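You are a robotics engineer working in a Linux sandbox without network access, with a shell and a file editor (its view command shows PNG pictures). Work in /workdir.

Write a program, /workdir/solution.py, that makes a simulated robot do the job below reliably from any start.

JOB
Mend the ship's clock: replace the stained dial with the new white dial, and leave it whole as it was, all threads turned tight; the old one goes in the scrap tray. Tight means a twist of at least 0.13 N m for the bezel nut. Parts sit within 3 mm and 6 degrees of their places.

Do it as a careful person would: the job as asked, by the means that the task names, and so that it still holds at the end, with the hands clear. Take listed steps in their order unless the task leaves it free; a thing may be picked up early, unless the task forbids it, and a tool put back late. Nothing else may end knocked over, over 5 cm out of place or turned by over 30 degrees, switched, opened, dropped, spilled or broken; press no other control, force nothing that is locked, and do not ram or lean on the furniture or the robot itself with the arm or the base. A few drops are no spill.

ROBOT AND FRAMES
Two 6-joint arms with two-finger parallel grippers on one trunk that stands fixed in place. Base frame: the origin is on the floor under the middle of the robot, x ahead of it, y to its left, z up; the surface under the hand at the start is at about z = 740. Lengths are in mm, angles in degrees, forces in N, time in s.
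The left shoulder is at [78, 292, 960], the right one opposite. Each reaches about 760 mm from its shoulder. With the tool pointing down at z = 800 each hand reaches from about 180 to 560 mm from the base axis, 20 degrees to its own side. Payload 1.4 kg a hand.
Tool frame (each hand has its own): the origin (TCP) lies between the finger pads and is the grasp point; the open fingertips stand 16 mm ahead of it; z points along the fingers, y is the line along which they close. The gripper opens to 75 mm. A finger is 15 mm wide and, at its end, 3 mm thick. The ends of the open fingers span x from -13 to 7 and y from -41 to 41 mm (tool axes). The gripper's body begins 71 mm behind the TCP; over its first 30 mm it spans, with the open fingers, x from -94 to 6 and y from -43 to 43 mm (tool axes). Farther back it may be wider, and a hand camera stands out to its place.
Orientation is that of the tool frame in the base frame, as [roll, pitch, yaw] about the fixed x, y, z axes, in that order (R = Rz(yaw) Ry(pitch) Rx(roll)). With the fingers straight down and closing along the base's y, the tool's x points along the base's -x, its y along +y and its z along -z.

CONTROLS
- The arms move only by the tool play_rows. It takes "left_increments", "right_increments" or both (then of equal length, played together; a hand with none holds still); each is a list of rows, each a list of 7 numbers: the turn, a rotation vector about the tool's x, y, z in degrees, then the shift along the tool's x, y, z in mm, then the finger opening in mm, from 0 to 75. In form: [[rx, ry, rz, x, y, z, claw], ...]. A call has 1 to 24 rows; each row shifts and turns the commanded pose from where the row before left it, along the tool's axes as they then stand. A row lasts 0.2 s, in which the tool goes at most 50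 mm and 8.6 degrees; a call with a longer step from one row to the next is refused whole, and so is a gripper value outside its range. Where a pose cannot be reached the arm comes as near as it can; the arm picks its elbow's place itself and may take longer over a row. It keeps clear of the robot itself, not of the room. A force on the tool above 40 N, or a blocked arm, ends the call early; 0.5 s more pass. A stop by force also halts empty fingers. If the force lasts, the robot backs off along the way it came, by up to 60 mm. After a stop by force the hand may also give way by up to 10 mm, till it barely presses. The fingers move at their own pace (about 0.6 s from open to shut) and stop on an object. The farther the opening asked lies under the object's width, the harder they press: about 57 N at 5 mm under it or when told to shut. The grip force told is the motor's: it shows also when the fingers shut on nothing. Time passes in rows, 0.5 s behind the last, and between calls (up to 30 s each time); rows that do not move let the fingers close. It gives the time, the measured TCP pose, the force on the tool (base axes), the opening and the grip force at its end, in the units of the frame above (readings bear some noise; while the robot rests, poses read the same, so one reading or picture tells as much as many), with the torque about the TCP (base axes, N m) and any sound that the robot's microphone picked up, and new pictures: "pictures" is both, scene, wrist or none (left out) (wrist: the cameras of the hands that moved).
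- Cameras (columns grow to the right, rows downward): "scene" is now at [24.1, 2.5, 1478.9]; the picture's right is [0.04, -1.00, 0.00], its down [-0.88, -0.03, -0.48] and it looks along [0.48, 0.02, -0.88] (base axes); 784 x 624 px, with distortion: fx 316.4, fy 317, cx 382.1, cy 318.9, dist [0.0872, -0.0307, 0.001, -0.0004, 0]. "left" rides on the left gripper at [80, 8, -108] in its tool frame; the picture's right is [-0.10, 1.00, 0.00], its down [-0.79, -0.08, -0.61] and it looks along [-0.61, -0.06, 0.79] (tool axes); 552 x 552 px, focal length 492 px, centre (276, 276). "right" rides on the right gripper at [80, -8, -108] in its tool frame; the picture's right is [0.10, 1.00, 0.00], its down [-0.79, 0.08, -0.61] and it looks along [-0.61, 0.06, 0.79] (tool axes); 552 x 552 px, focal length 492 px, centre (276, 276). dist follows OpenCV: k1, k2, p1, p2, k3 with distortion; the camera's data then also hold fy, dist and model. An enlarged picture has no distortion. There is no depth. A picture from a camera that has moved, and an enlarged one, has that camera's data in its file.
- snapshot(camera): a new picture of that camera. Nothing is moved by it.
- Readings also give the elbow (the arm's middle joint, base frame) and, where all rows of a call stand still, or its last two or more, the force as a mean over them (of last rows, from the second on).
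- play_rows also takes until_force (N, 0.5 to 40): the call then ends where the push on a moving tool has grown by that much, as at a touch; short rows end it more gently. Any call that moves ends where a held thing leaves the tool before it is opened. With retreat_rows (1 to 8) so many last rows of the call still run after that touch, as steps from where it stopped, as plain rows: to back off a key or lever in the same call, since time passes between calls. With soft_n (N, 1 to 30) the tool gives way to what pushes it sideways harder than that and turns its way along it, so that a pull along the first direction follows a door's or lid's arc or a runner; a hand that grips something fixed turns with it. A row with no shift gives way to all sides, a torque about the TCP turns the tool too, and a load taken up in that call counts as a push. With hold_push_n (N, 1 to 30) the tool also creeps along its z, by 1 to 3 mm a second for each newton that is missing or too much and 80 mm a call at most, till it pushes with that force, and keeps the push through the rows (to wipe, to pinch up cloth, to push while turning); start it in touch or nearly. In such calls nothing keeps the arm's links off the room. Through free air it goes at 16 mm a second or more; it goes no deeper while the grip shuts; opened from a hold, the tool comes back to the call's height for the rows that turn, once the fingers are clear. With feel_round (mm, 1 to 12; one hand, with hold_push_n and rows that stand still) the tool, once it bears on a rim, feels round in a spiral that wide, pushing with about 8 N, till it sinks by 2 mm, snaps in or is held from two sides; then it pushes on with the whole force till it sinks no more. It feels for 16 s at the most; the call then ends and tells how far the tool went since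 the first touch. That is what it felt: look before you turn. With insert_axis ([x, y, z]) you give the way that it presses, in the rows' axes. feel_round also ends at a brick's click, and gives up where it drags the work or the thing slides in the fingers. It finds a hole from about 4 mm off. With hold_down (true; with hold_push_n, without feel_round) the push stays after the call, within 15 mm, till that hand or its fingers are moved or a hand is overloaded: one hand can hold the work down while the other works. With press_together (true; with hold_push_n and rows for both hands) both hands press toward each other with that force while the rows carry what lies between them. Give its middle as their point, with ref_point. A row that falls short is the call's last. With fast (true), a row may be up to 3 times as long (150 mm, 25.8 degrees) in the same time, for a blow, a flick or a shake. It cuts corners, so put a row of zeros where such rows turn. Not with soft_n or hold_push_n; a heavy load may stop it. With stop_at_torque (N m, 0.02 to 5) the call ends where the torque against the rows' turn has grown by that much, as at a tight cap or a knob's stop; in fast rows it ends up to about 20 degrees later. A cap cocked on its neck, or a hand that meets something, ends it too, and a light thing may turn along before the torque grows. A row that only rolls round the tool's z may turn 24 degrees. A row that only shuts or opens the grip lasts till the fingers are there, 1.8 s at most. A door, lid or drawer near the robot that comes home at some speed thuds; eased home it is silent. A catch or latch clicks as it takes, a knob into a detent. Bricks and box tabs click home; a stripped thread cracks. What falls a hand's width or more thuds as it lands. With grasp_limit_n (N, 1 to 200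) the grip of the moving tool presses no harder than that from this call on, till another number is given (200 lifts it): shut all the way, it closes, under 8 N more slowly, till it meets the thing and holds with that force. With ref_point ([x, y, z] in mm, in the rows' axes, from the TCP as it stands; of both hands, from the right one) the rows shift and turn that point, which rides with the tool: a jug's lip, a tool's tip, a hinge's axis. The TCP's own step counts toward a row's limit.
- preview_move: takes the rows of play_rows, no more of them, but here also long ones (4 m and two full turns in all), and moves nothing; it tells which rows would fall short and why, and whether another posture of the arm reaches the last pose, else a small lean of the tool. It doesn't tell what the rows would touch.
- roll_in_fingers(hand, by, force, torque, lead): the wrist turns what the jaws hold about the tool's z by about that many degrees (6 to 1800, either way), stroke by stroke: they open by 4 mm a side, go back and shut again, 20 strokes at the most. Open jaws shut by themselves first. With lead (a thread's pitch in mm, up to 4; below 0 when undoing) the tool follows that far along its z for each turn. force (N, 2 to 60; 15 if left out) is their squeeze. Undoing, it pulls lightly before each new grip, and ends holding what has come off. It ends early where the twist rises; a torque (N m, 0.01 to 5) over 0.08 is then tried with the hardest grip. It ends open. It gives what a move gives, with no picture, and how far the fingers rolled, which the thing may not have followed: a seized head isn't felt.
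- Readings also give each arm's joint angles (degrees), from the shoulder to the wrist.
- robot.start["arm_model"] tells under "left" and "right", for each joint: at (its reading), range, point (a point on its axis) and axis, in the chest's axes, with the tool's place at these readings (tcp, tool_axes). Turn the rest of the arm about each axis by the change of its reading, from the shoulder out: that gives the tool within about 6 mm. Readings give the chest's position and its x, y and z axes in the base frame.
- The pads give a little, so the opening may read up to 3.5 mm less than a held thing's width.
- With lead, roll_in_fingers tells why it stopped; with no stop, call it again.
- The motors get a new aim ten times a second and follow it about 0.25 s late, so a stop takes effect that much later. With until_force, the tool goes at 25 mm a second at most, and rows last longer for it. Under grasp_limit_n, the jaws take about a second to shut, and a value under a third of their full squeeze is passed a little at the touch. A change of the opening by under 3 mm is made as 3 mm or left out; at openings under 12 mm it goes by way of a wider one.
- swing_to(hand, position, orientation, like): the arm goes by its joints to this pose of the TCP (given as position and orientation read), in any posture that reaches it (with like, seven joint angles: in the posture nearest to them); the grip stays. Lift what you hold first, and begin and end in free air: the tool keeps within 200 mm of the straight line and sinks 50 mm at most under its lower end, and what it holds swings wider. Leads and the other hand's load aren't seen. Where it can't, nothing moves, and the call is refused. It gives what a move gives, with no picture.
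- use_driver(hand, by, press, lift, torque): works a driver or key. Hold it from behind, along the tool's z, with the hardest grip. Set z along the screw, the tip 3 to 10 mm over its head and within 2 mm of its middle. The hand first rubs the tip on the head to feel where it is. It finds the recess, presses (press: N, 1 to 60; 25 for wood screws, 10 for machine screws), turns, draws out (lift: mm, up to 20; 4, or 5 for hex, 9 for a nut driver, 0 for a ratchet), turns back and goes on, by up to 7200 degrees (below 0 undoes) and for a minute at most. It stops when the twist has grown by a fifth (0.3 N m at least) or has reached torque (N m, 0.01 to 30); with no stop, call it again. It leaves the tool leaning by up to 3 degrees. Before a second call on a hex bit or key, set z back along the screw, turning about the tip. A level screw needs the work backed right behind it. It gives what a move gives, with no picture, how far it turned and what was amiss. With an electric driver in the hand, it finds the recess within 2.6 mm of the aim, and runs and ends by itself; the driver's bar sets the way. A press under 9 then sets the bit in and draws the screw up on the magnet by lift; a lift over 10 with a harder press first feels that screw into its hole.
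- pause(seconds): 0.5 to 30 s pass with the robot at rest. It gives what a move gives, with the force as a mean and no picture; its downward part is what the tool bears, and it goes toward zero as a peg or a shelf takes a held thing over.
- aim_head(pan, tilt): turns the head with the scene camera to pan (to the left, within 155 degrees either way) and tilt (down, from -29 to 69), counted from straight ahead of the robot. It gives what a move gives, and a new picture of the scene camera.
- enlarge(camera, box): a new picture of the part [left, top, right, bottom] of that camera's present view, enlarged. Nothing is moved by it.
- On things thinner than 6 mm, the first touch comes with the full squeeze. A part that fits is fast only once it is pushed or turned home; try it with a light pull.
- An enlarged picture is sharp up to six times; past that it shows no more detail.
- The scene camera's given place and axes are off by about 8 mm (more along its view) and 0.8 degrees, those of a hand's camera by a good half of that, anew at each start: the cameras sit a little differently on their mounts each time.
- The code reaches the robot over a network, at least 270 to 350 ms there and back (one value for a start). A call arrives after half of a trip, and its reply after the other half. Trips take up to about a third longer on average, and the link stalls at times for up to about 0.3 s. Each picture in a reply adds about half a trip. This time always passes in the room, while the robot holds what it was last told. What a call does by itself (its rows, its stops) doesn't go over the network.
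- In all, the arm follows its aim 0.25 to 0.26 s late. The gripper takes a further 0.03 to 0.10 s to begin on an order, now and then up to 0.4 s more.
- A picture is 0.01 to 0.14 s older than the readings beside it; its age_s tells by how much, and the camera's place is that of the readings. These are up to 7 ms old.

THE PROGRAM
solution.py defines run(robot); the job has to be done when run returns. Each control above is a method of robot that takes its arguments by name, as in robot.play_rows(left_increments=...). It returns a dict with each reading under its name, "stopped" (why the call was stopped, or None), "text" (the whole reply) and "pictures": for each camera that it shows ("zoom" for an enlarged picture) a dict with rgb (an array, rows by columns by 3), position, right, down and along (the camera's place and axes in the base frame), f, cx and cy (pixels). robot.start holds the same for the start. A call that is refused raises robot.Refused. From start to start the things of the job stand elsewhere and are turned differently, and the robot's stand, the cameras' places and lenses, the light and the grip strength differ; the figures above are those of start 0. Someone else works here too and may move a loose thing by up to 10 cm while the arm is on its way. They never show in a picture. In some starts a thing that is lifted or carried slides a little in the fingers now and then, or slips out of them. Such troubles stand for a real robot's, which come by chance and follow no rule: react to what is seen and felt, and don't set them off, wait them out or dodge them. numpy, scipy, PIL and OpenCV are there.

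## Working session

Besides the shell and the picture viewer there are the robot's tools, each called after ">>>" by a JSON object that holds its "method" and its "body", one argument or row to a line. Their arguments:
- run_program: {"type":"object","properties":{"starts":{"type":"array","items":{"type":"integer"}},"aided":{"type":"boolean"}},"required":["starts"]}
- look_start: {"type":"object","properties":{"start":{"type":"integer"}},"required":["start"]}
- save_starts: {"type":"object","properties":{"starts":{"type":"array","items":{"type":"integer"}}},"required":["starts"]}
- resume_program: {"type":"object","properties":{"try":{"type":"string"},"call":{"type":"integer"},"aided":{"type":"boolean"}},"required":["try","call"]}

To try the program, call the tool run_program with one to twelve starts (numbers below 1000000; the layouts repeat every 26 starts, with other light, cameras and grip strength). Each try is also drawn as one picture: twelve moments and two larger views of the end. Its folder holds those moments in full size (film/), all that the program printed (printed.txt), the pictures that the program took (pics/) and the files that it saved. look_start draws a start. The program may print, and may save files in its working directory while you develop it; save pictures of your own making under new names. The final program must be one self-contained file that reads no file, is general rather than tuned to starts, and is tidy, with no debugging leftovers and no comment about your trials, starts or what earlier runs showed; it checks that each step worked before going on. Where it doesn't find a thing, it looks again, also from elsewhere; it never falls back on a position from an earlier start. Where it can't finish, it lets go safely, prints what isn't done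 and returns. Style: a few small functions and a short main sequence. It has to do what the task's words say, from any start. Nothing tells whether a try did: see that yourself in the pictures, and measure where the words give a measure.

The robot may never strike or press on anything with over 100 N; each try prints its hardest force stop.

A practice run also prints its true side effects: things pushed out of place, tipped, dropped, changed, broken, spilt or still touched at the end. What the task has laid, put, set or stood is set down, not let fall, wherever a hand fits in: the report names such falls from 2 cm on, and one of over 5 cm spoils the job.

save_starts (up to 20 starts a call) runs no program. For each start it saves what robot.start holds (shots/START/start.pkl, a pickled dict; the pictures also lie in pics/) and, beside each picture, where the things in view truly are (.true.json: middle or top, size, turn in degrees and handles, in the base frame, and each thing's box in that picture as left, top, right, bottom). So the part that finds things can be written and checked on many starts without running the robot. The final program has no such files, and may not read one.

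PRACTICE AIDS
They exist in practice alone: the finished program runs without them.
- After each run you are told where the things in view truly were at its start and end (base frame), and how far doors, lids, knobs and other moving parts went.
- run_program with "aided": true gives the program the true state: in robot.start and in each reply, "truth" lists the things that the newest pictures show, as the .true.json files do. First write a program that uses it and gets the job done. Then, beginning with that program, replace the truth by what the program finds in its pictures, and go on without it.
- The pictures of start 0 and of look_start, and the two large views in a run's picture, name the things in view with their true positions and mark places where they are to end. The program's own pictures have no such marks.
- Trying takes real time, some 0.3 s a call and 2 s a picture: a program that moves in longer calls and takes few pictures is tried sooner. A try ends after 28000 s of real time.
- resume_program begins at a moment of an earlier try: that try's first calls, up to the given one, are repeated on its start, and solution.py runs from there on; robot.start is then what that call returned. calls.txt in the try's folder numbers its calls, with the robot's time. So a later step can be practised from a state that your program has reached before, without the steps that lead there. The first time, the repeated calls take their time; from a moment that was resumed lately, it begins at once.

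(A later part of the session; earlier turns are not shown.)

>>> {"method": "run_program", "body": {
  "starts": [80,91,88,81,87,83,84,94,96,103],
  "aided": true
}}

```text
start 80: the program ran to its end; ended at 1739 s after 581 calls; force stops 0; side effects: none; picture: runs/035_start80/film.png
truly, at the start (base frame, mm): clock case middle [390.0, 77.0, 783.0], turned -51.0 degrees; white dial middle [293.0, 304.0, 745.0], turned 162.0 degrees; glazed bezel middle [378.0, 67.0, 800.0], turned -51.0 degrees; hour hand middle [385.0, 83.0, 792.0], turned -51.0 degrees; minute hand middle [401.0, 67.0, 800.0], turned -51.0 degrees; bezel nut middle [452.0, 48.0, 822.0], turned -51.0 degrees; bezel nut middle [374.0, 143.0, 822.0], turned -51.0 degrees; bezel nut middle [331.0, 28.0, 822.0], turned -51.0 degrees; stained dial middle [387.0, 74.0, 789.0], turned -51.0 degrees; scrap tray middle [430.0, -182.0, 748.0], turned -90.0 degrees; red lock knob middle [288.0, 522.0, 746.0], turned -90.0 degrees; rest saddle middle [367.0, 524.0, 759.0], turned -90.0 degrees; steel clamp nut middle [230.0, 522.0, 747.0], turned -90.0 degrees; ship clock leaflet middle [663.0, 86.0, 873.0], turned -103.0 degrees; tailstock middle [458.0, 519.0, 780.0], turned -90.0 degrees
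truly, at the end (base frame, mm): clock case middle [390.0, 76.0, 783.0], turned -50.0 degrees; white dial middle [293.0, 304.0, 745.0], turned 162.0 degrees; glazed bezel middle [490.0, 261.0, 756.0], turned -33.0 degrees; hour hand middle [259.0, 103.0, 744.0], turned -54.0 degrees; minute hand middle [421.0, 409.0, 758.0], turned -114.0 degrees; bezel nut middle [336.0, -38.0, 746.0], turned 100.0 degrees; bezel nut middle [380.0, 195.0, 746.0], turned 151.0 degrees; bezel nut middle [314.0, 170.0, 746.0], turned -167.0 degrees; stained dial middle [445.0, 457.0, 757.0], turned -62.0 degrees; scrap tray top [430.0, -182.0, 744.0], turned -90.0 degrees; tailstock middle [458.0, 519.0, 780.0], turned -90.0 degrees; rest saddle middle [367.0, 524.0, 759.0], turned -90.0 degrees; ship clock leaflet middle [663.0, 86.0, 873.0], turned -103.0 degrees; scrap tray middle [430.0, -182.0, 748.0], turned -90.0 degrees; tail runner middle [300.0, 632.0, 766.0], turned -90.0 degrees
GAVE UP dropper has failed for the minute hand
calls 581 sim 1737.9 real 2438

start 91: the program ran to its end; ended at 1023 s after 423 calls; force stops 0; side effects: none; picture: runs/035_start91/film.png
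truly, at the start (base frame, mm): clock case middle [452.0, 47.0, 783.0], turned -89.0 degrees; white dial middle [395.0, 257.0, 745.0], turned 110.0 degrees; glazed bezel middle [437.0, 47.0, 800.0], turned -89.0 degrees; hour hand middle [452.0, 56.0, 792.0], turned -89.0 degrees; minute hand middle [455.0, 32.0, 800.0], turned -89.0 degrees; bezel nut middle [484.0, -14.0, 822.0], turned -89.0 degrees; bezel nut middle [481.0, 109.0, 822.0], turned -89.0 degrees; bezel nut middle [376.0, 45.0, 822.0], turned -89.0 degrees; stained dial middle [449.0, 47.0, 789.0], turned -89.0 degrees; scrap tray top [430.0, -182.0, 744.0], turned -90.0 degrees; scrap tray middle [430.0, -182.0, 748.0], turned -90.0 degrees; ship clock leaflet middle [671.0, 48.0, 873.0], turned -94.0 degrees
truly, at the end (base frame, mm): clock case middle [452.0, 47.0, 783.0], turned -88.0 degrees; white dial middle [395.0, 257.0, 745.0], turned 110.0 degrees; glazed bezel middle [282.0, 127.0, 756.0], turned -34.0 degrees; hour hand middle [290.0, -33.0, 744.0], turned -39.0 degrees; minute hand middle [387.0, -54.0, 754.0], turned -85.0 degrees; bezel nut middle [385.0, -56.0, 746.0], turned 14.0 degrees; bezel nut middle [472.0, 167.0, 746.0], turned 127.0 degrees; bezel nut middle [330.0, 12.0, 746.0], turned 84.0 degrees; stained dial middle [448.0, 47.0, 789.0], turned -88.0 degrees; scrap tray middle [430.0, -182.0, 748.0], turned -90.0 degrees; red lock knob middle [288.0, 522.0, 746.0], turned -90.0 degrees; steel clamp nut middle [230.0, 522.0, 747.0], turned -90.0 degrees; rest saddle middle [367.0, 524.0, 759.0], turned -90.0 degrees; tailstock middle [458.0, 519.0, 780.0], turned -90.0 degrees; tail runner middle [300.0, 632.0, 766.0], turned -90.0 degrees; ship clock leaflet middle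 [671.0, 48.0, 873.0], turned -94.0 degrees
ALL DONE
calls 423 sim 1022.2 real 1271

start 88: the program ran to its end; ended at 2212 s after 729 calls; force stops 0; side effects: none; picture: runs/035_start88/film.png
truly, at the start (base frame, mm): clock case middle [367.0, 73.0, 783.0], turned -91.0 degrees; white dial middle [581.0, 212.0, 745.0], turned -98.0 degrees; glazed bezel middle [352.0, 73.0, 800.0], turned -91.0 degrees; hour hand middle [367.0, 82.0, 792.0], turned -91.0 degrees; minute hand middle [369.0, 58.0, 800.0], turned -91.0 degrees; bezel nut middle [396.0, 11.0, 822.0], turned -91.0 degrees; bezel nut middle [398.0, 134.0, 822.0], turned -91.0 degrees; bezel nut middle [290.0, 74.0, 822.0], turned -91.0 degrees; stained dial middle [363.0, 73.0, 789.0], turned -91.0 degrees; scrap tray top [480.0, -232.0, 744.0], turned -90.0 degrees; red lock knob middle [338.0, 472.0, 746.0], turned -90.0 degrees; steel clamp nut middle [280.0, 472.0, 747.0], turned -90.0 degrees; rest saddle middle [417.0, 474.0, 759.0], turned -90.0 degrees; scrap tray middle [480.0, -232.0, 748.0], turned -90.0 degrees; tailstock middle [508.0, 469.0, 780.0], turned -90.0 degrees; tail runner middle [350.0, 582.0, 766.0], turned -90.0 degrees
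truly, at the end (base frame, mm): clock case middle [366.0, 75.0, 783.0], turned -90.0 degrees; white dial middle [581.0, 212.0, 745.0], turned -98.0 degrees; glazed bezel middle [346.0, 244.0, 756.0], turned -53.0 degrees; hour hand middle [274.0, -94.0, 744.0], turned 27.0 degrees; minute hand middle [509.0, 316.0, 762.0], turned 179.0 degrees; bezel nut middle [327.0, -45.0, 746.0], turned 72.0 degrees; bezel nut middle [480.0, 198.0, 746.0], turned 61.0 degrees; bezel nut middle [282.0, -20.0, 746.0], turned 77.0 degrees; stained dial middle [363.0, 75.0, 789.0], turned -90.0 degrees; scrap tray top [480.0, -232.0, 744.0], turned -90.0 degrees; tailstock middle [508.0, 469.0, 780.0], turned -90.0 degrees; rest saddle middle [417.0, 474.0, 759.0], turned -90.0 degrees; red lock knob middle [338.0, 472.0, 746.0], turned -90.0 degrees; steel clamp nut middle [280.0, 472.0, 747.0], turned -90.0 degrees; scrap tray middle [480.0, -232.0, 748.0], turned -90.0 degrees; step chuck middle [350.0, 697.0, 766.0], turned -90.0 degrees
GAVE UP dropper has failed for the minute hand
calls 729 sim 2211.5 real 3026

start 81: the program ran to its end; ended at 1430 s after 571 calls; force stops 0; side effects: none; picture: runs/035_start81/film.png
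truly, at the start (base frame, mm): clock case middle [390.0, 44.0, 783.0], turned -43.0 degrees; white dial middle [395.0, 244.0, 745.0], turned 92.0 degrees; glazed bezel middle [380.0, 33.0, 800.0], turned -43.0 degrees; hour hand middle [384.0, 50.0, 792.0], turned -43.0 degrees; minute hand middle [402.0, 36.0, 800.0], turned -43.0 degrees; bezel nut middle [456.0, 24.0, 822.0], turned -43.0 degrees; bezel nut middle [366.0, 108.0, 822.0], turned -43.0 degrees; bezel nut middle [338.0, -12.0, 822.0], turned -43.0 degrees; stained dial middle [388.0, 41.0, 789.0], turned -43.0 degrees; scrap tray top [530.0, -182.0, 744.0], turned -90.0 degrees; scrap tray middle [530.0, -182.0, 748.0], turned -90.0 degrees; steel clamp nut middle [330.0, 522.0, 747.0], turned -90.0 degrees; red lock knob middle [388.0, 522.0, 746.0], turned -90.0 degrees; rest saddle middle [467.0, 524.0, 759.0], turned -90.0 degrees; ship clock leaflet middle [763.0, 82.0, 873.0], turned -102.0 degrees
truly, at the end (base frame, mm): clock case middle [390.0, 44.0, 783.0], turned -43.0 degrees; white dial middle [395.0, 244.0, 745.0], turned 92.0 degrees; glazed bezel middle [380.0, 33.0, 800.0], turned -42.0 degrees; hour hand middle [384.0, 50.0, 792.0], turned -43.0 degrees; minute hand middle [402.0, 36.0, 800.0], turned -43.0 degrees; bezel nut middle [366.0, -1.0, 818.0], turned 140.0 degrees; bezel nut middle [340.0, 157.0, 746.0], turned -166.0 degrees; bezel nut middle [319.0, -62.0, 746.0], turned 78.0 degrees; stained dial middle [388.0, 42.0, 789.0], turned -43.0 degrees; scrap tray top [530.0, -182.0, 744.0], turned -90.0 degrees; scrap tray middle [530.0, -182.0, 748.0], turned -90.0 degrees
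GAVE UP dropper has failed for the bezel nut
calls 571 sim 1429.4 real 1629

start 87: the program ran to its end; ended at 784 s after 313 calls; force stops 0; side effects: none; picture: runs/035_start87/film.png
truly, at the start (base frame, mm): clock case middle [407.0, 48.0, 783.0], turned -48.0 degrees; white dial middle [389.0, 374.0, 745.0], turned 149.0 degrees; glazed bezel middle [395.0, 38.0, 800.0], turned -48.0 degrees; hour hand middle [401.0, 54.0, 792.0], turned -48.0 degrees; minute hand middle [418.0, 38.0, 800.0], turned -48.0 degrees; bezel nut middle [470.0, 22.0, 822.0], turned -48.0 degrees; bezel nut middle [388.0, 114.0, 822.0], turned -48.0 degrees; bezel nut middle [350.0, -3.0, 822.0], turned -48.0 degrees; stained dial middle [404.0, 45.0, 789.0], turned -48.0 degrees; scrap tray top [430.0, -182.0, 744.0], turned -90.0 degrees; scrap tray middle [430.0, -182.0, 748.0], turned -90.0 degrees; ship clock leaflet middle [693.0, -6.0, 873.0], turned -97.0 degrees
truly, at the end (base frame, mm): clock case middle [407.0, 48.0, 783.0], turned -49.0 degrees; white dial middle [389.0, 374.0, 745.0], turned 149.0 degrees; glazed bezel middle [396.0, 38.0, 800.0], turned -49.0 degrees; hour hand middle [401.0, 54.0, 792.0], turned -49.0 degrees; minute hand middle [418.0, 38.0, 800.0], turned -49.0 degrees; bezel nut middle [324.0, -43.0, 746.0], turned 140.0 degrees; bezel nut middle [368.0, 157.0, 746.0], turned -171.0 degrees; bezel nut middle [327.0, -97.0, 746.0], turned 119.0 degrees; stained dial middle [404.0, 45.0, 789.0], turned -49.0 degrees; scrap tray top [430.0, -182.0, 744.0], turned -90.0 degrees; scrap tray middle [430.0, -182.0, 748.0], turned -90.0 degrees; red lock knob middle [288.0, 522.0, 746.0], turned -90.0 degrees;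 steel clamp nut middle [230.0, 522.0, 747.0], turned -90.0 degrees; rest saddle middle [367.0, 524.0, 759.0], turned -90.0 degrees; tailstock middle [458.0, 519.0, 780.0], turned -90.0 degrees; tail runner middle [300.0, 632.0, 766.0], turned -90.0 degrees
ALL DONE
calls 313 sim 783.4 real 947

start 83: the program ran to its end; ended at 2199 s after 732 calls; force stops 0; side effects: none; picture: runs/035_start83/film.png
truly, at the start (base frame, mm): clock case middle [368.0, -29.0, 783.0], turned -115.0 degrees; white dial middle [368.0, 195.0, 745.0], turned 9.0 degrees; glazed bezel middle [354.0, -22.0, 800.0], turned -115.0 degrees; hour hand middle [371.0, -21.0, 792.0], turned -115.0 degrees; minute hand middle [364.0, -43.0, 800.0], turned -115.0 degrees; bezel nut middle [369.0, -97.0, 822.0], turned -115.0 degrees; bezel nut middle [421.0, 15.0, 822.0], turned -115.0 degrees; bezel nut middle [298.0, 3.0, 822.0], turned -115.0 degrees; stained dial middle [365.0, -27.0, 789.0], turned -115.0 degrees; scrap tray top [430.0, -232.0, 744.0], turned -90.0 degrees; scrap tray middle [430.0, -232.0, 748.0], turned -90.0 degrees; ship clock leaflet middle [663.0, 76.0, 873.0], turned -89.0 degrees
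truly, at the end (base frame, mm): clock case middle [368.0, -29.0, 783.0], turned -115.0 degrees; white dial middle [368.0, 195.0, 745.0], turned 9.0 degrees; glazed bezel middle [259.0, 104.0, 756.0], turned -89.0 degrees; hour hand middle [328.0, -2.0, 798.0], turned -23.0 degrees; minute hand middle [499.0, 128.0, 744.0], turned -57.0 degrees; bezel nut middle [320.0, -141.0, 746.0], turned -3.0 degrees; bezel nut middle [417.0, 83.0, 746.0], turned 68.0 degrees; bezel nut middle [320.0, -186.0, 746.0], turned 33.0 degrees; stained dial middle [364.0, -27.0, 789.0], turned -115.0 degrees; scrap tray top [430.0, -232.0, 744.0], turned -90.0 degrees; scrap tray middle [430.0, -232.0, 748.0], turned -90.0 degrees; red lock knob middle [288.0, 472.0, 746.0], turned -90.0 degrees; steel clamp nut middle [230.0, 472.0, 747.0], turned -90.0 degrees; ship clock leaflet middle [663.0, 76.0, 873.0], turned -89.0 degrees; rest saddle middle [367.0, 474.0, 759.0], turned -90.0 degrees; tail runner middle [300.0, 582.0, 766.0], turned -90.0 degrees
GAVE UP dropper has failed for the hour hand
calls 732 sim 2198.2 real 2751

start 84: the program ran to its end; ended at 1292 s after 513 calls; force stops 0; side effects: none; picture: runs/035_start84/film.png
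truly, at the start (base frame, mm): clock case middle [273.0, 100.0, 783.0], turned -96.0 degrees; white dial middle [399.0, -74.0, 745.0], turned 17.0 degrees; glazed bezel middle [258.0, 102.0, 800.0], turned -96.0 degrees; hour hand middle [274.0, 109.0, 792.0], turned -96.0 degrees; minute hand middle [273.0, 86.0, 800.0], turned -96.0 degrees; bezel nut middle [296.0, 36.0, 822.0], turned -96.0 degrees; bezel nut middle [309.0, 158.0, 822.0], turned -96.0 degrees; bezel nut middle [197.0, 109.0, 822.0], turned -96.0 degrees; stained dial middle [269.0, 101.0, 789.0], turned -96.0 degrees; scrap tray top [430.0, -232.0, 744.0], turned -90.0 degrees; scrap tray middle [430.0, -232.0, 748.0], turned -90.0 degrees; rest saddle middle [366.0, 474.0, 759.0], turned -90.0 degrees; red lock knob middle [288.0, 472.0, 746.0], turned -90.0 degrees; tailstock middle [458.0, 469.0, 780.0], turned -90.0 degrees; steel clamp nut middle [230.0, 472.0, 747.0], turned -90.0 degrees; ship clock leaflet middle [679.0, 44.0, 873.0], turned -79.0 degrees
truly, at the end (base frame, mm): clock case middle [272.0, 100.0, 783.0], turned -96.0 degrees; white dial middle [399.0, -74.0, 745.0], turned 17.0 degrees; glazed bezel middle [434.0, 254.0, 756.0], turned -51.0 degrees; hour hand middle [258.0, 64.0, 790.0], turned -13.0 degrees; minute hand middle [280.0, -105.0, 744.0], turned -100.0 degrees; bezel nut middle [326.0, -12.0, 746.0], turned 65.0 degrees; bezel nut middle [417.0, 126.0, 746.0], turned 84.0 degrees; bezel nut middle [386.0, 40.0, 746.0], turned -54.0 degrees; stained dial middle [269.0, 100.0, 789.0], turned -96.0 degrees; scrap tray top [430.0, -232.0, 744.0], turned -90.0 degrees; scrap tray middle [430.0, -232.0, 748.0], turned -90.0 degrees; ship clock leaflet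 middle [679.0, 44.0, 873.0], turned -79.0 degrees
GAVE UP dropper has failed for the hour hand
calls 513 sim 1292.1 real 1685

start 94: the program ran to its end; ended at 1462 s after 543 calls; force stops 0; side effects: none; picture: runs/035_start94/film.png
truly, at the start (base frame, mm): clock case middle [494.0, 72.0, 783.0], turned -94.0 degrees; white dial middle [504.0, 300.0, 745.0], turned -66.0 degrees; glazed bezel middle [479.0, 73.0, 800.0], turned -94.0 degrees; hour hand middle [495.0, 80.0, 792.0], turned -94.0 degrees; minute hand middle [495.0, 57.0, 800.0], turned -94.0 degrees; bezel nut middle [520.0, 8.0, 822.0], turned -94.0 degrees; bezel nut middle [528.0, 131.0, 822.0], turned -94.0 degrees; bezel nut middle [418.0, 77.0, 822.0], turned -94.0 degrees; stained dial middle [490.0, 72.0, 789.0], turned -94.0 degrees; scrap tray top [530.0, -182.0, 744.0], turned -90.0 degrees; scrap tray middle [530.0, -182.0, 748.0], turned -90.0 degrees; steel clamp nut middle [330.0, 522.0, 747.0], turned -90.0 degrees; red lock knob middle [388.0, 522.0, 746.0], turned -90.0 degrees
truly, at the end (base frame, mm): clock case middle [493.0, 73.0, 783.0], turned -93.0 degrees; white dial middle [504.0, 300.0, 745.0], turned -66.0 degrees; glazed bezel middle [362.0, 265.0, 756.0], turned -160.0 degrees; hour hand middle [380.0, -122.0, 756.0], turned 177.0 degrees; minute hand middle [339.0, -59.0, 744.0], turned -90.0 degrees; bezel nut middle [378.0, 15.0, 746.0], turned -51.0 degrees; bezel nut middle [354.0, 101.0, 746.0], turned -133.0 degrees; bezel nut middle [333.0, 56.0, 746.0], turned 80.0 degrees; stained dial middle [489.0, 73.0, 789.0], turned -93.0 degrees; scrap tray top [530.0, -182.0, 744.0], turned -90.0 degrees; scrap tray middle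 [530.0, -182.0, 748.0], turned -90.0 degrees; steel clamp nut middle [330.0, 522.0, 747.0], turned -90.0 degrees; red lock knob middle [388.0, 522.0, 746.0], turned -90.0 degrees; rest saddle middle [467.0, 524.0, 759.0], turned -90.0 degrees; tail runner middle [400.0, 632.0, 766.0], turned -90.0 degrees; tailstock middle [558.0, 519.0, 780.0], turned -90.0 degrees
GAVE UP dropper has failed for the hour hand
calls 543 sim 1461.2 real 2141

start 96: the program ran to its end; ended at 1680 s after 650 calls; force stops 3, the hardest at 43 N; side effects: none; picture: runs/035_start96/film.png
truly, at the start (base frame, mm): clock case middle [434.0, 115.0, 783.0], turned -110.0 degrees; white dial middle [387.0, 320.0, 745.0], turned 74.0 degrees; glazed bezel middle [420.0, 121.0, 800.0], turned -110.0 degrees; hour hand middle [437.0, 124.0, 792.0], turned -110.0 degrees; minute hand middle [431.0, 101.0, 800.0], turned -110.0 degrees; bezel nut middle [441.0, 47.0, 822.0], turned -110.0 degrees; bezel nut middle [484.0, 163.0, 822.0], turned -110.0 degrees; bezel nut middle [362.0, 142.0, 822.0], turned -110.0 degrees; stained dial middle [431.0, 117.0, 789.0], turned -110.0 degrees; scrap tray top [480.0, -182.0, 744.0], turned -90.0 degrees; scrap tray middle [480.0, -182.0, 748.0], turned -90.0 degrees; red lock knob middle [338.0, 522.0, 746.0], turned -90.0 degrees; steel clamp nut middle [280.0, 522.0, 747.0], turned -90.0 degrees; rest saddle middle [417.0, 524.0, 759.0], turned -90.0 degrees; tailstock middle [508.0, 519.0, 780.0], turned -90.0 degrees; tail runner middle [350.0, 632.0, 766.0], turned -90.0 degrees
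truly, at the end (base frame, mm): clock case middle [434.0, 116.0, 783.0], turned -110.0 degrees; white dial middle [387.0, 320.0, 745.0], turned 74.0 degrees; glazed bezel middle [314.0, -45.0, 756.0], turned -97.0 degrees; hour hand middle [350.0, -261.0, 756.0], turned 69.0 degrees; minute hand middle [493.0, 386.0, 744.0], turned 108.0 degrees; bezel nut middle [311.0, 88.0, 746.0], turned 34.0 degrees; bezel nut middle [445.0, 238.0, 746.0], turned 71.0 degrees; bezel nut middle [328.0, 181.0, 746.0], turned 126.0 degrees; stained dial middle [431.0, 117.0, 789.0], turned -110.0 degrees; scrap tray top [480.0, -182.0, 744.0], turned -90.0 degrees; scrap tray middle [480.0, -182.0, 748.0], turned -90.0 degrees; steel clamp nut middle [280.0, 522.0, 747.0], turned -90.0 degrees; red lock knob middle [338.0, 522.0, 746.0], turned -90.0 degrees; rest saddle middle [417.0, 524.0, 759.0], turned -90.0 degrees; tail runner middle [350.0, 632.0, 766.0], turned -90.0 degrees; tailstock middle [508.0, 519.0, 780.0], turned -90.0 degrees
ALL DONE
calls 650 sim 1679.9 real 2194

start 103: the program ran to its end; ended at 1110 s after 421 calls; force stops 0; side effects: none; picture: runs/035_start103/film.png
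truly, at the start (base frame, mm): clock case middle [381.0, -36.0, 783.0], turned -85.0 degrees; white dial middle [423.0, 150.0, 745.0], turned 89.0 degrees; glazed bezel middle [366.0, -38.0, 800.0], turned -85.0 degrees; hour hand middle [381.0, -28.0, 792.0], turned -85.0 degrees; minute hand middle [385.0, -51.0, 800.0], turned -85.0 degrees; bezel nut middle [417.0, -95.0, 822.0], turned -85.0 degrees; bezel nut middle [406.0, 28.0, 822.0], turned -85.0 degrees; bezel nut middle [305.0, -43.0, 822.0], turned -85.0 degrees; stained dial middle [378.0, -37.0, 789.0], turned -85.0 degrees; scrap tray top [430.0, -282.0, 744.0], turned -90.0 degrees; scrap tray middle [430.0, -282.0, 748.0], turned -90.0 degrees; ship clock leaflet middle [630.0, 35.0, 873.0], turned -96.0 degrees; red lock knob middle [288.0, 422.0, 746.0], turned -90.0 degrees; rest saddle middle [367.0, 424.0, 759.0], turned -90.0 degrees; steel clamp nut middle [230.0, 422.0, 747.0], turned -90.0 degrees; tailstock middle [458.0, 419.0, 780.0], turned -90.0 degrees
truly, at the end (base frame, mm): clock case middle [381.0, -36.0, 783.0], turned -85.0 degrees; white dial middle [423.0, 150.0, 745.0], turned 89.0 degrees; glazed bezel middle [268.0, 107.0, 756.0], turned -44.0 degrees; hour hand middle [407.0, -161.0, 744.0], turned -62.0 degrees; minute hand middle [300.0, -197.0, 744.0], turned 91.0 degrees; bezel nut middle [432.0, -147.0, 746.0], turned 72.0 degrees; bezel nut middle [419.0, 68.0, 746.0], turned 158.0 degrees; bezel nut middle [305.0, -140.0, 746.0], turned 18.0 degrees; stained dial middle [438.0, 308.0, 745.0], turned -149.0 degrees; scrap tray top [430.0, -282.0, 744.0], turned -90.0 degrees; scrap tray middle [430.0, -282.0, 748.0], turned -90.0 degrees; red lock knob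 middle [288.0, 422.0, 746.0], turned -90.0 degrees; steel clamp nut middle [230.0, 422.0, 747.0], turned -90.0 degrees; rest saddle middle [367.0, 424.0, 759.0], turned -90.0 degrees; tail runner middle [300.0, 532.0, 766.0], turned -90.0 degrees; tailstock middle [458.0, 419.0, 780.0], turned -90.0 degrees
ALL DONE
calls 421 sim 1109.4 real 1463
```

```bash
cd /workdir && ls && wc -l src/*.py && diff -r src_034 src | head -300
```

```text
build.sh
crop.py
dev
ins.py
lay.py
lg.sh
log.txt
mont.py
mt.py
ov.py
pics
pm.py
pull.py
rows.py
runs
shots
solution.py
solution_final_031.py
src
src_020
src_021
src_024
src_025
src_026
src_027
src_028
src_029
src_030
src_031
src_034
start0
tmp
   83 src/a_geom.py
  122 src/b_shapes.py
  134 src/c_vision.py
  282 src/d_arm.py
   68 src/e_table.py
  632 src/f_job.py
  127 src/g_nut.py
  184 src/h_main.py
 1632 total
diff -r src_034/d_arm.py src/d_arm.py
173,175c173,175
<     def slide(self, height):
<         """Move the aim straight up or down, slowly; tells whether it has got there."""
<         self.queue(self.inverse(up(height) @ self.aim)[0], [0.3, 0.7, 1, 1])
---
>     def slide(self, *shift):
>         """Shift the aim slowly; tells whether it has got there."""
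>         self.queue(self.inverse(frame(shift) @ self.aim)[0], [0.3, 0.7, 1, 1])
182c182
<             self.slide(-6)
---
>             self.slide(0, 0, -6)
diff -r src_034/f_job.py src/f_job.py
57c57
<         step, period = max(2, 150 / self.size), 360 if 35 < tilt_of(pose) < 160 else self.period
---
>         step, period = max(2, 150 / self.size), 360 if self.small and 35 < tilt_of(pose) < 160 else self.period
79c79,80
<     hand_falls, nut_falls = [(0, 0), (0, -14), (0, 15), (180, 0), (90, 7), (-90, 7)], [(0, 0), (53, 0), (90, 0), (180, 0)]
---
>     hand_falls = [(0, 0), (0, -14), (0, 15), (180, 0), (90, 7), (-90, 7), (90, -15), (-90, -15)]
>     nut_falls = [(0, 0), (53, 0), (90, 0), (180, 0)]
208a210,213
>     def middle_near(self, pose):
>         """The clock, or the bezel if that is nearer."""
>         return min((self.clock, self.pose(self.bezel)), key=lambda T: norm((pose - T)[:2, 3]))
> 
210,211c215
<         """How far a pose lies from the middle of the clock, or of the bezel if that is nearer."""
<         return min(norm((pose - T)[:2, 3]) for T in (self.clock, self.pose(self.bezel)))
---
>         return norm((pose - self.middle_near(pose))[:2, 3])
224c228,229
<             for floor, rest in list(product(floors, part.rests))[1:]:
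---
>             lies = [(floor, rest) for floor in floors for rest in part.rests if floor or rest[2, 0] < 0.1]  # a rim can prop a blade
>             for floor, rest in lies[1:]:
460a466,485
>     def coax(self, part):
>         """Drag a small part that lies awkwardly on the dial or the glass into the open, under closed fingertips."""
>         hub = part.shape.edges[norm(part.shape.edges[:, :2], axis=1) < 10.5, :3]
>         top = (*apply(part.pose, (0, 0, 6))[:2], apply(part.pose, hub)[:, 2].max() + 4)
>         tools = [tips_at(top, heading, lean) for lean in (0, 12, 24) for heading in range(0, 360, 20)]
>         options = [(arm, tool) for tool, arm in product(tools, self.arms) if self.allows(arm, part, tool, 5)]
>         if not options:
>             raise Trouble(f'the {part.name} is out of reach')
>         arm, tool = min(options, key=lambda option: strain(*option) - 5 * tilt_of(option[1]))
>         self.close_in(arm, part, inv(part.pose) @ tool)
>         arm.grip(0)
>         arm.touch_down()
>         off = (part.pose - self.middle_near(part.pose))[:2, 3]
>         way = polar(24, bearing(off) + 15) - off
>         for _ in range(2):
>             arm.slide(*way * (0.5 + 2 / norm(way)), 0)
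>         arm.part_from(part.opening)
>         part.misses = 0
>         self.seek(part)
> 
535c560
<             if 'snap' in arm.heard or not arm.slide(-10):
---
>             if 'snap' in arm.heard or not arm.slide(0, 0, -10):
diff -r src_034/h_main.py src/h_main.py
10c10
<     for _ in range(6):
---
>     for _ in range(8):
12a13
>         caught = part.small and part.pose[2, 3] > TABLE + 18 and bench.off_middle(part.pose) < 56
14c15,18
<         put_aside(bench, part, goals if part.tumbled() and any(bench.plans(part, goals)) else None)
---
>         if caught and (part.misses or not any(bench.plans(part, bench.spots(part)))):
>             bench.coax(part)
>         else:
>             put_aside(bench, part, goals if part.tumbled() and any(bench.plans(part, goals)) else None)
```

```bash
cd /workdir && for s in 80 103; do echo == $s; ls runs/035_start$s | head -20; grep -E "^[a-z_]+: |GAVE|DROPPED|coax" runs/035_start$s/log.txt | uniq -c | cut -c1-170 | head -50; done
```

```text
== 80
calls.txt
film
film.png
log.pkl
log.txt
pics
printed.txt
solution.py
states.pkl
      1 [200 520s 755r] DROPPED minute hand [398.46  51.82]
      1 dropper: dropped on purpose
      1 [236 603s 846r] coax minute hand
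      1 [262 664s 915r] coax minute hand
      1 dropper: the minute hand is not in the fingers
      5 dropper: the minute hand is lost
      1 [581 1738s 2438r] GAVE UP dropper has failed for the minute hand
== 103
calls.txt
film
film.png
log.pkl
log.txt
pics
printed.txt
solution.py
states.pkl
      1 [211 571s 773r] DROPPED minute hand [386.04 -15.88]
      1 dropper: dropped on purpose
      1 [244 641s 850r] coax minute hand
      1 [268 695s 902r] coax minute hand
      1 [351 938s 1232r] DROPPED minute hand [390.58 -75.63]
      1 dropper: dropped on purpose
      1 [391 1033s 1365r] DROPPED hour hand [356.59  -2.78]
      1 dropper: dropped on purpose
```

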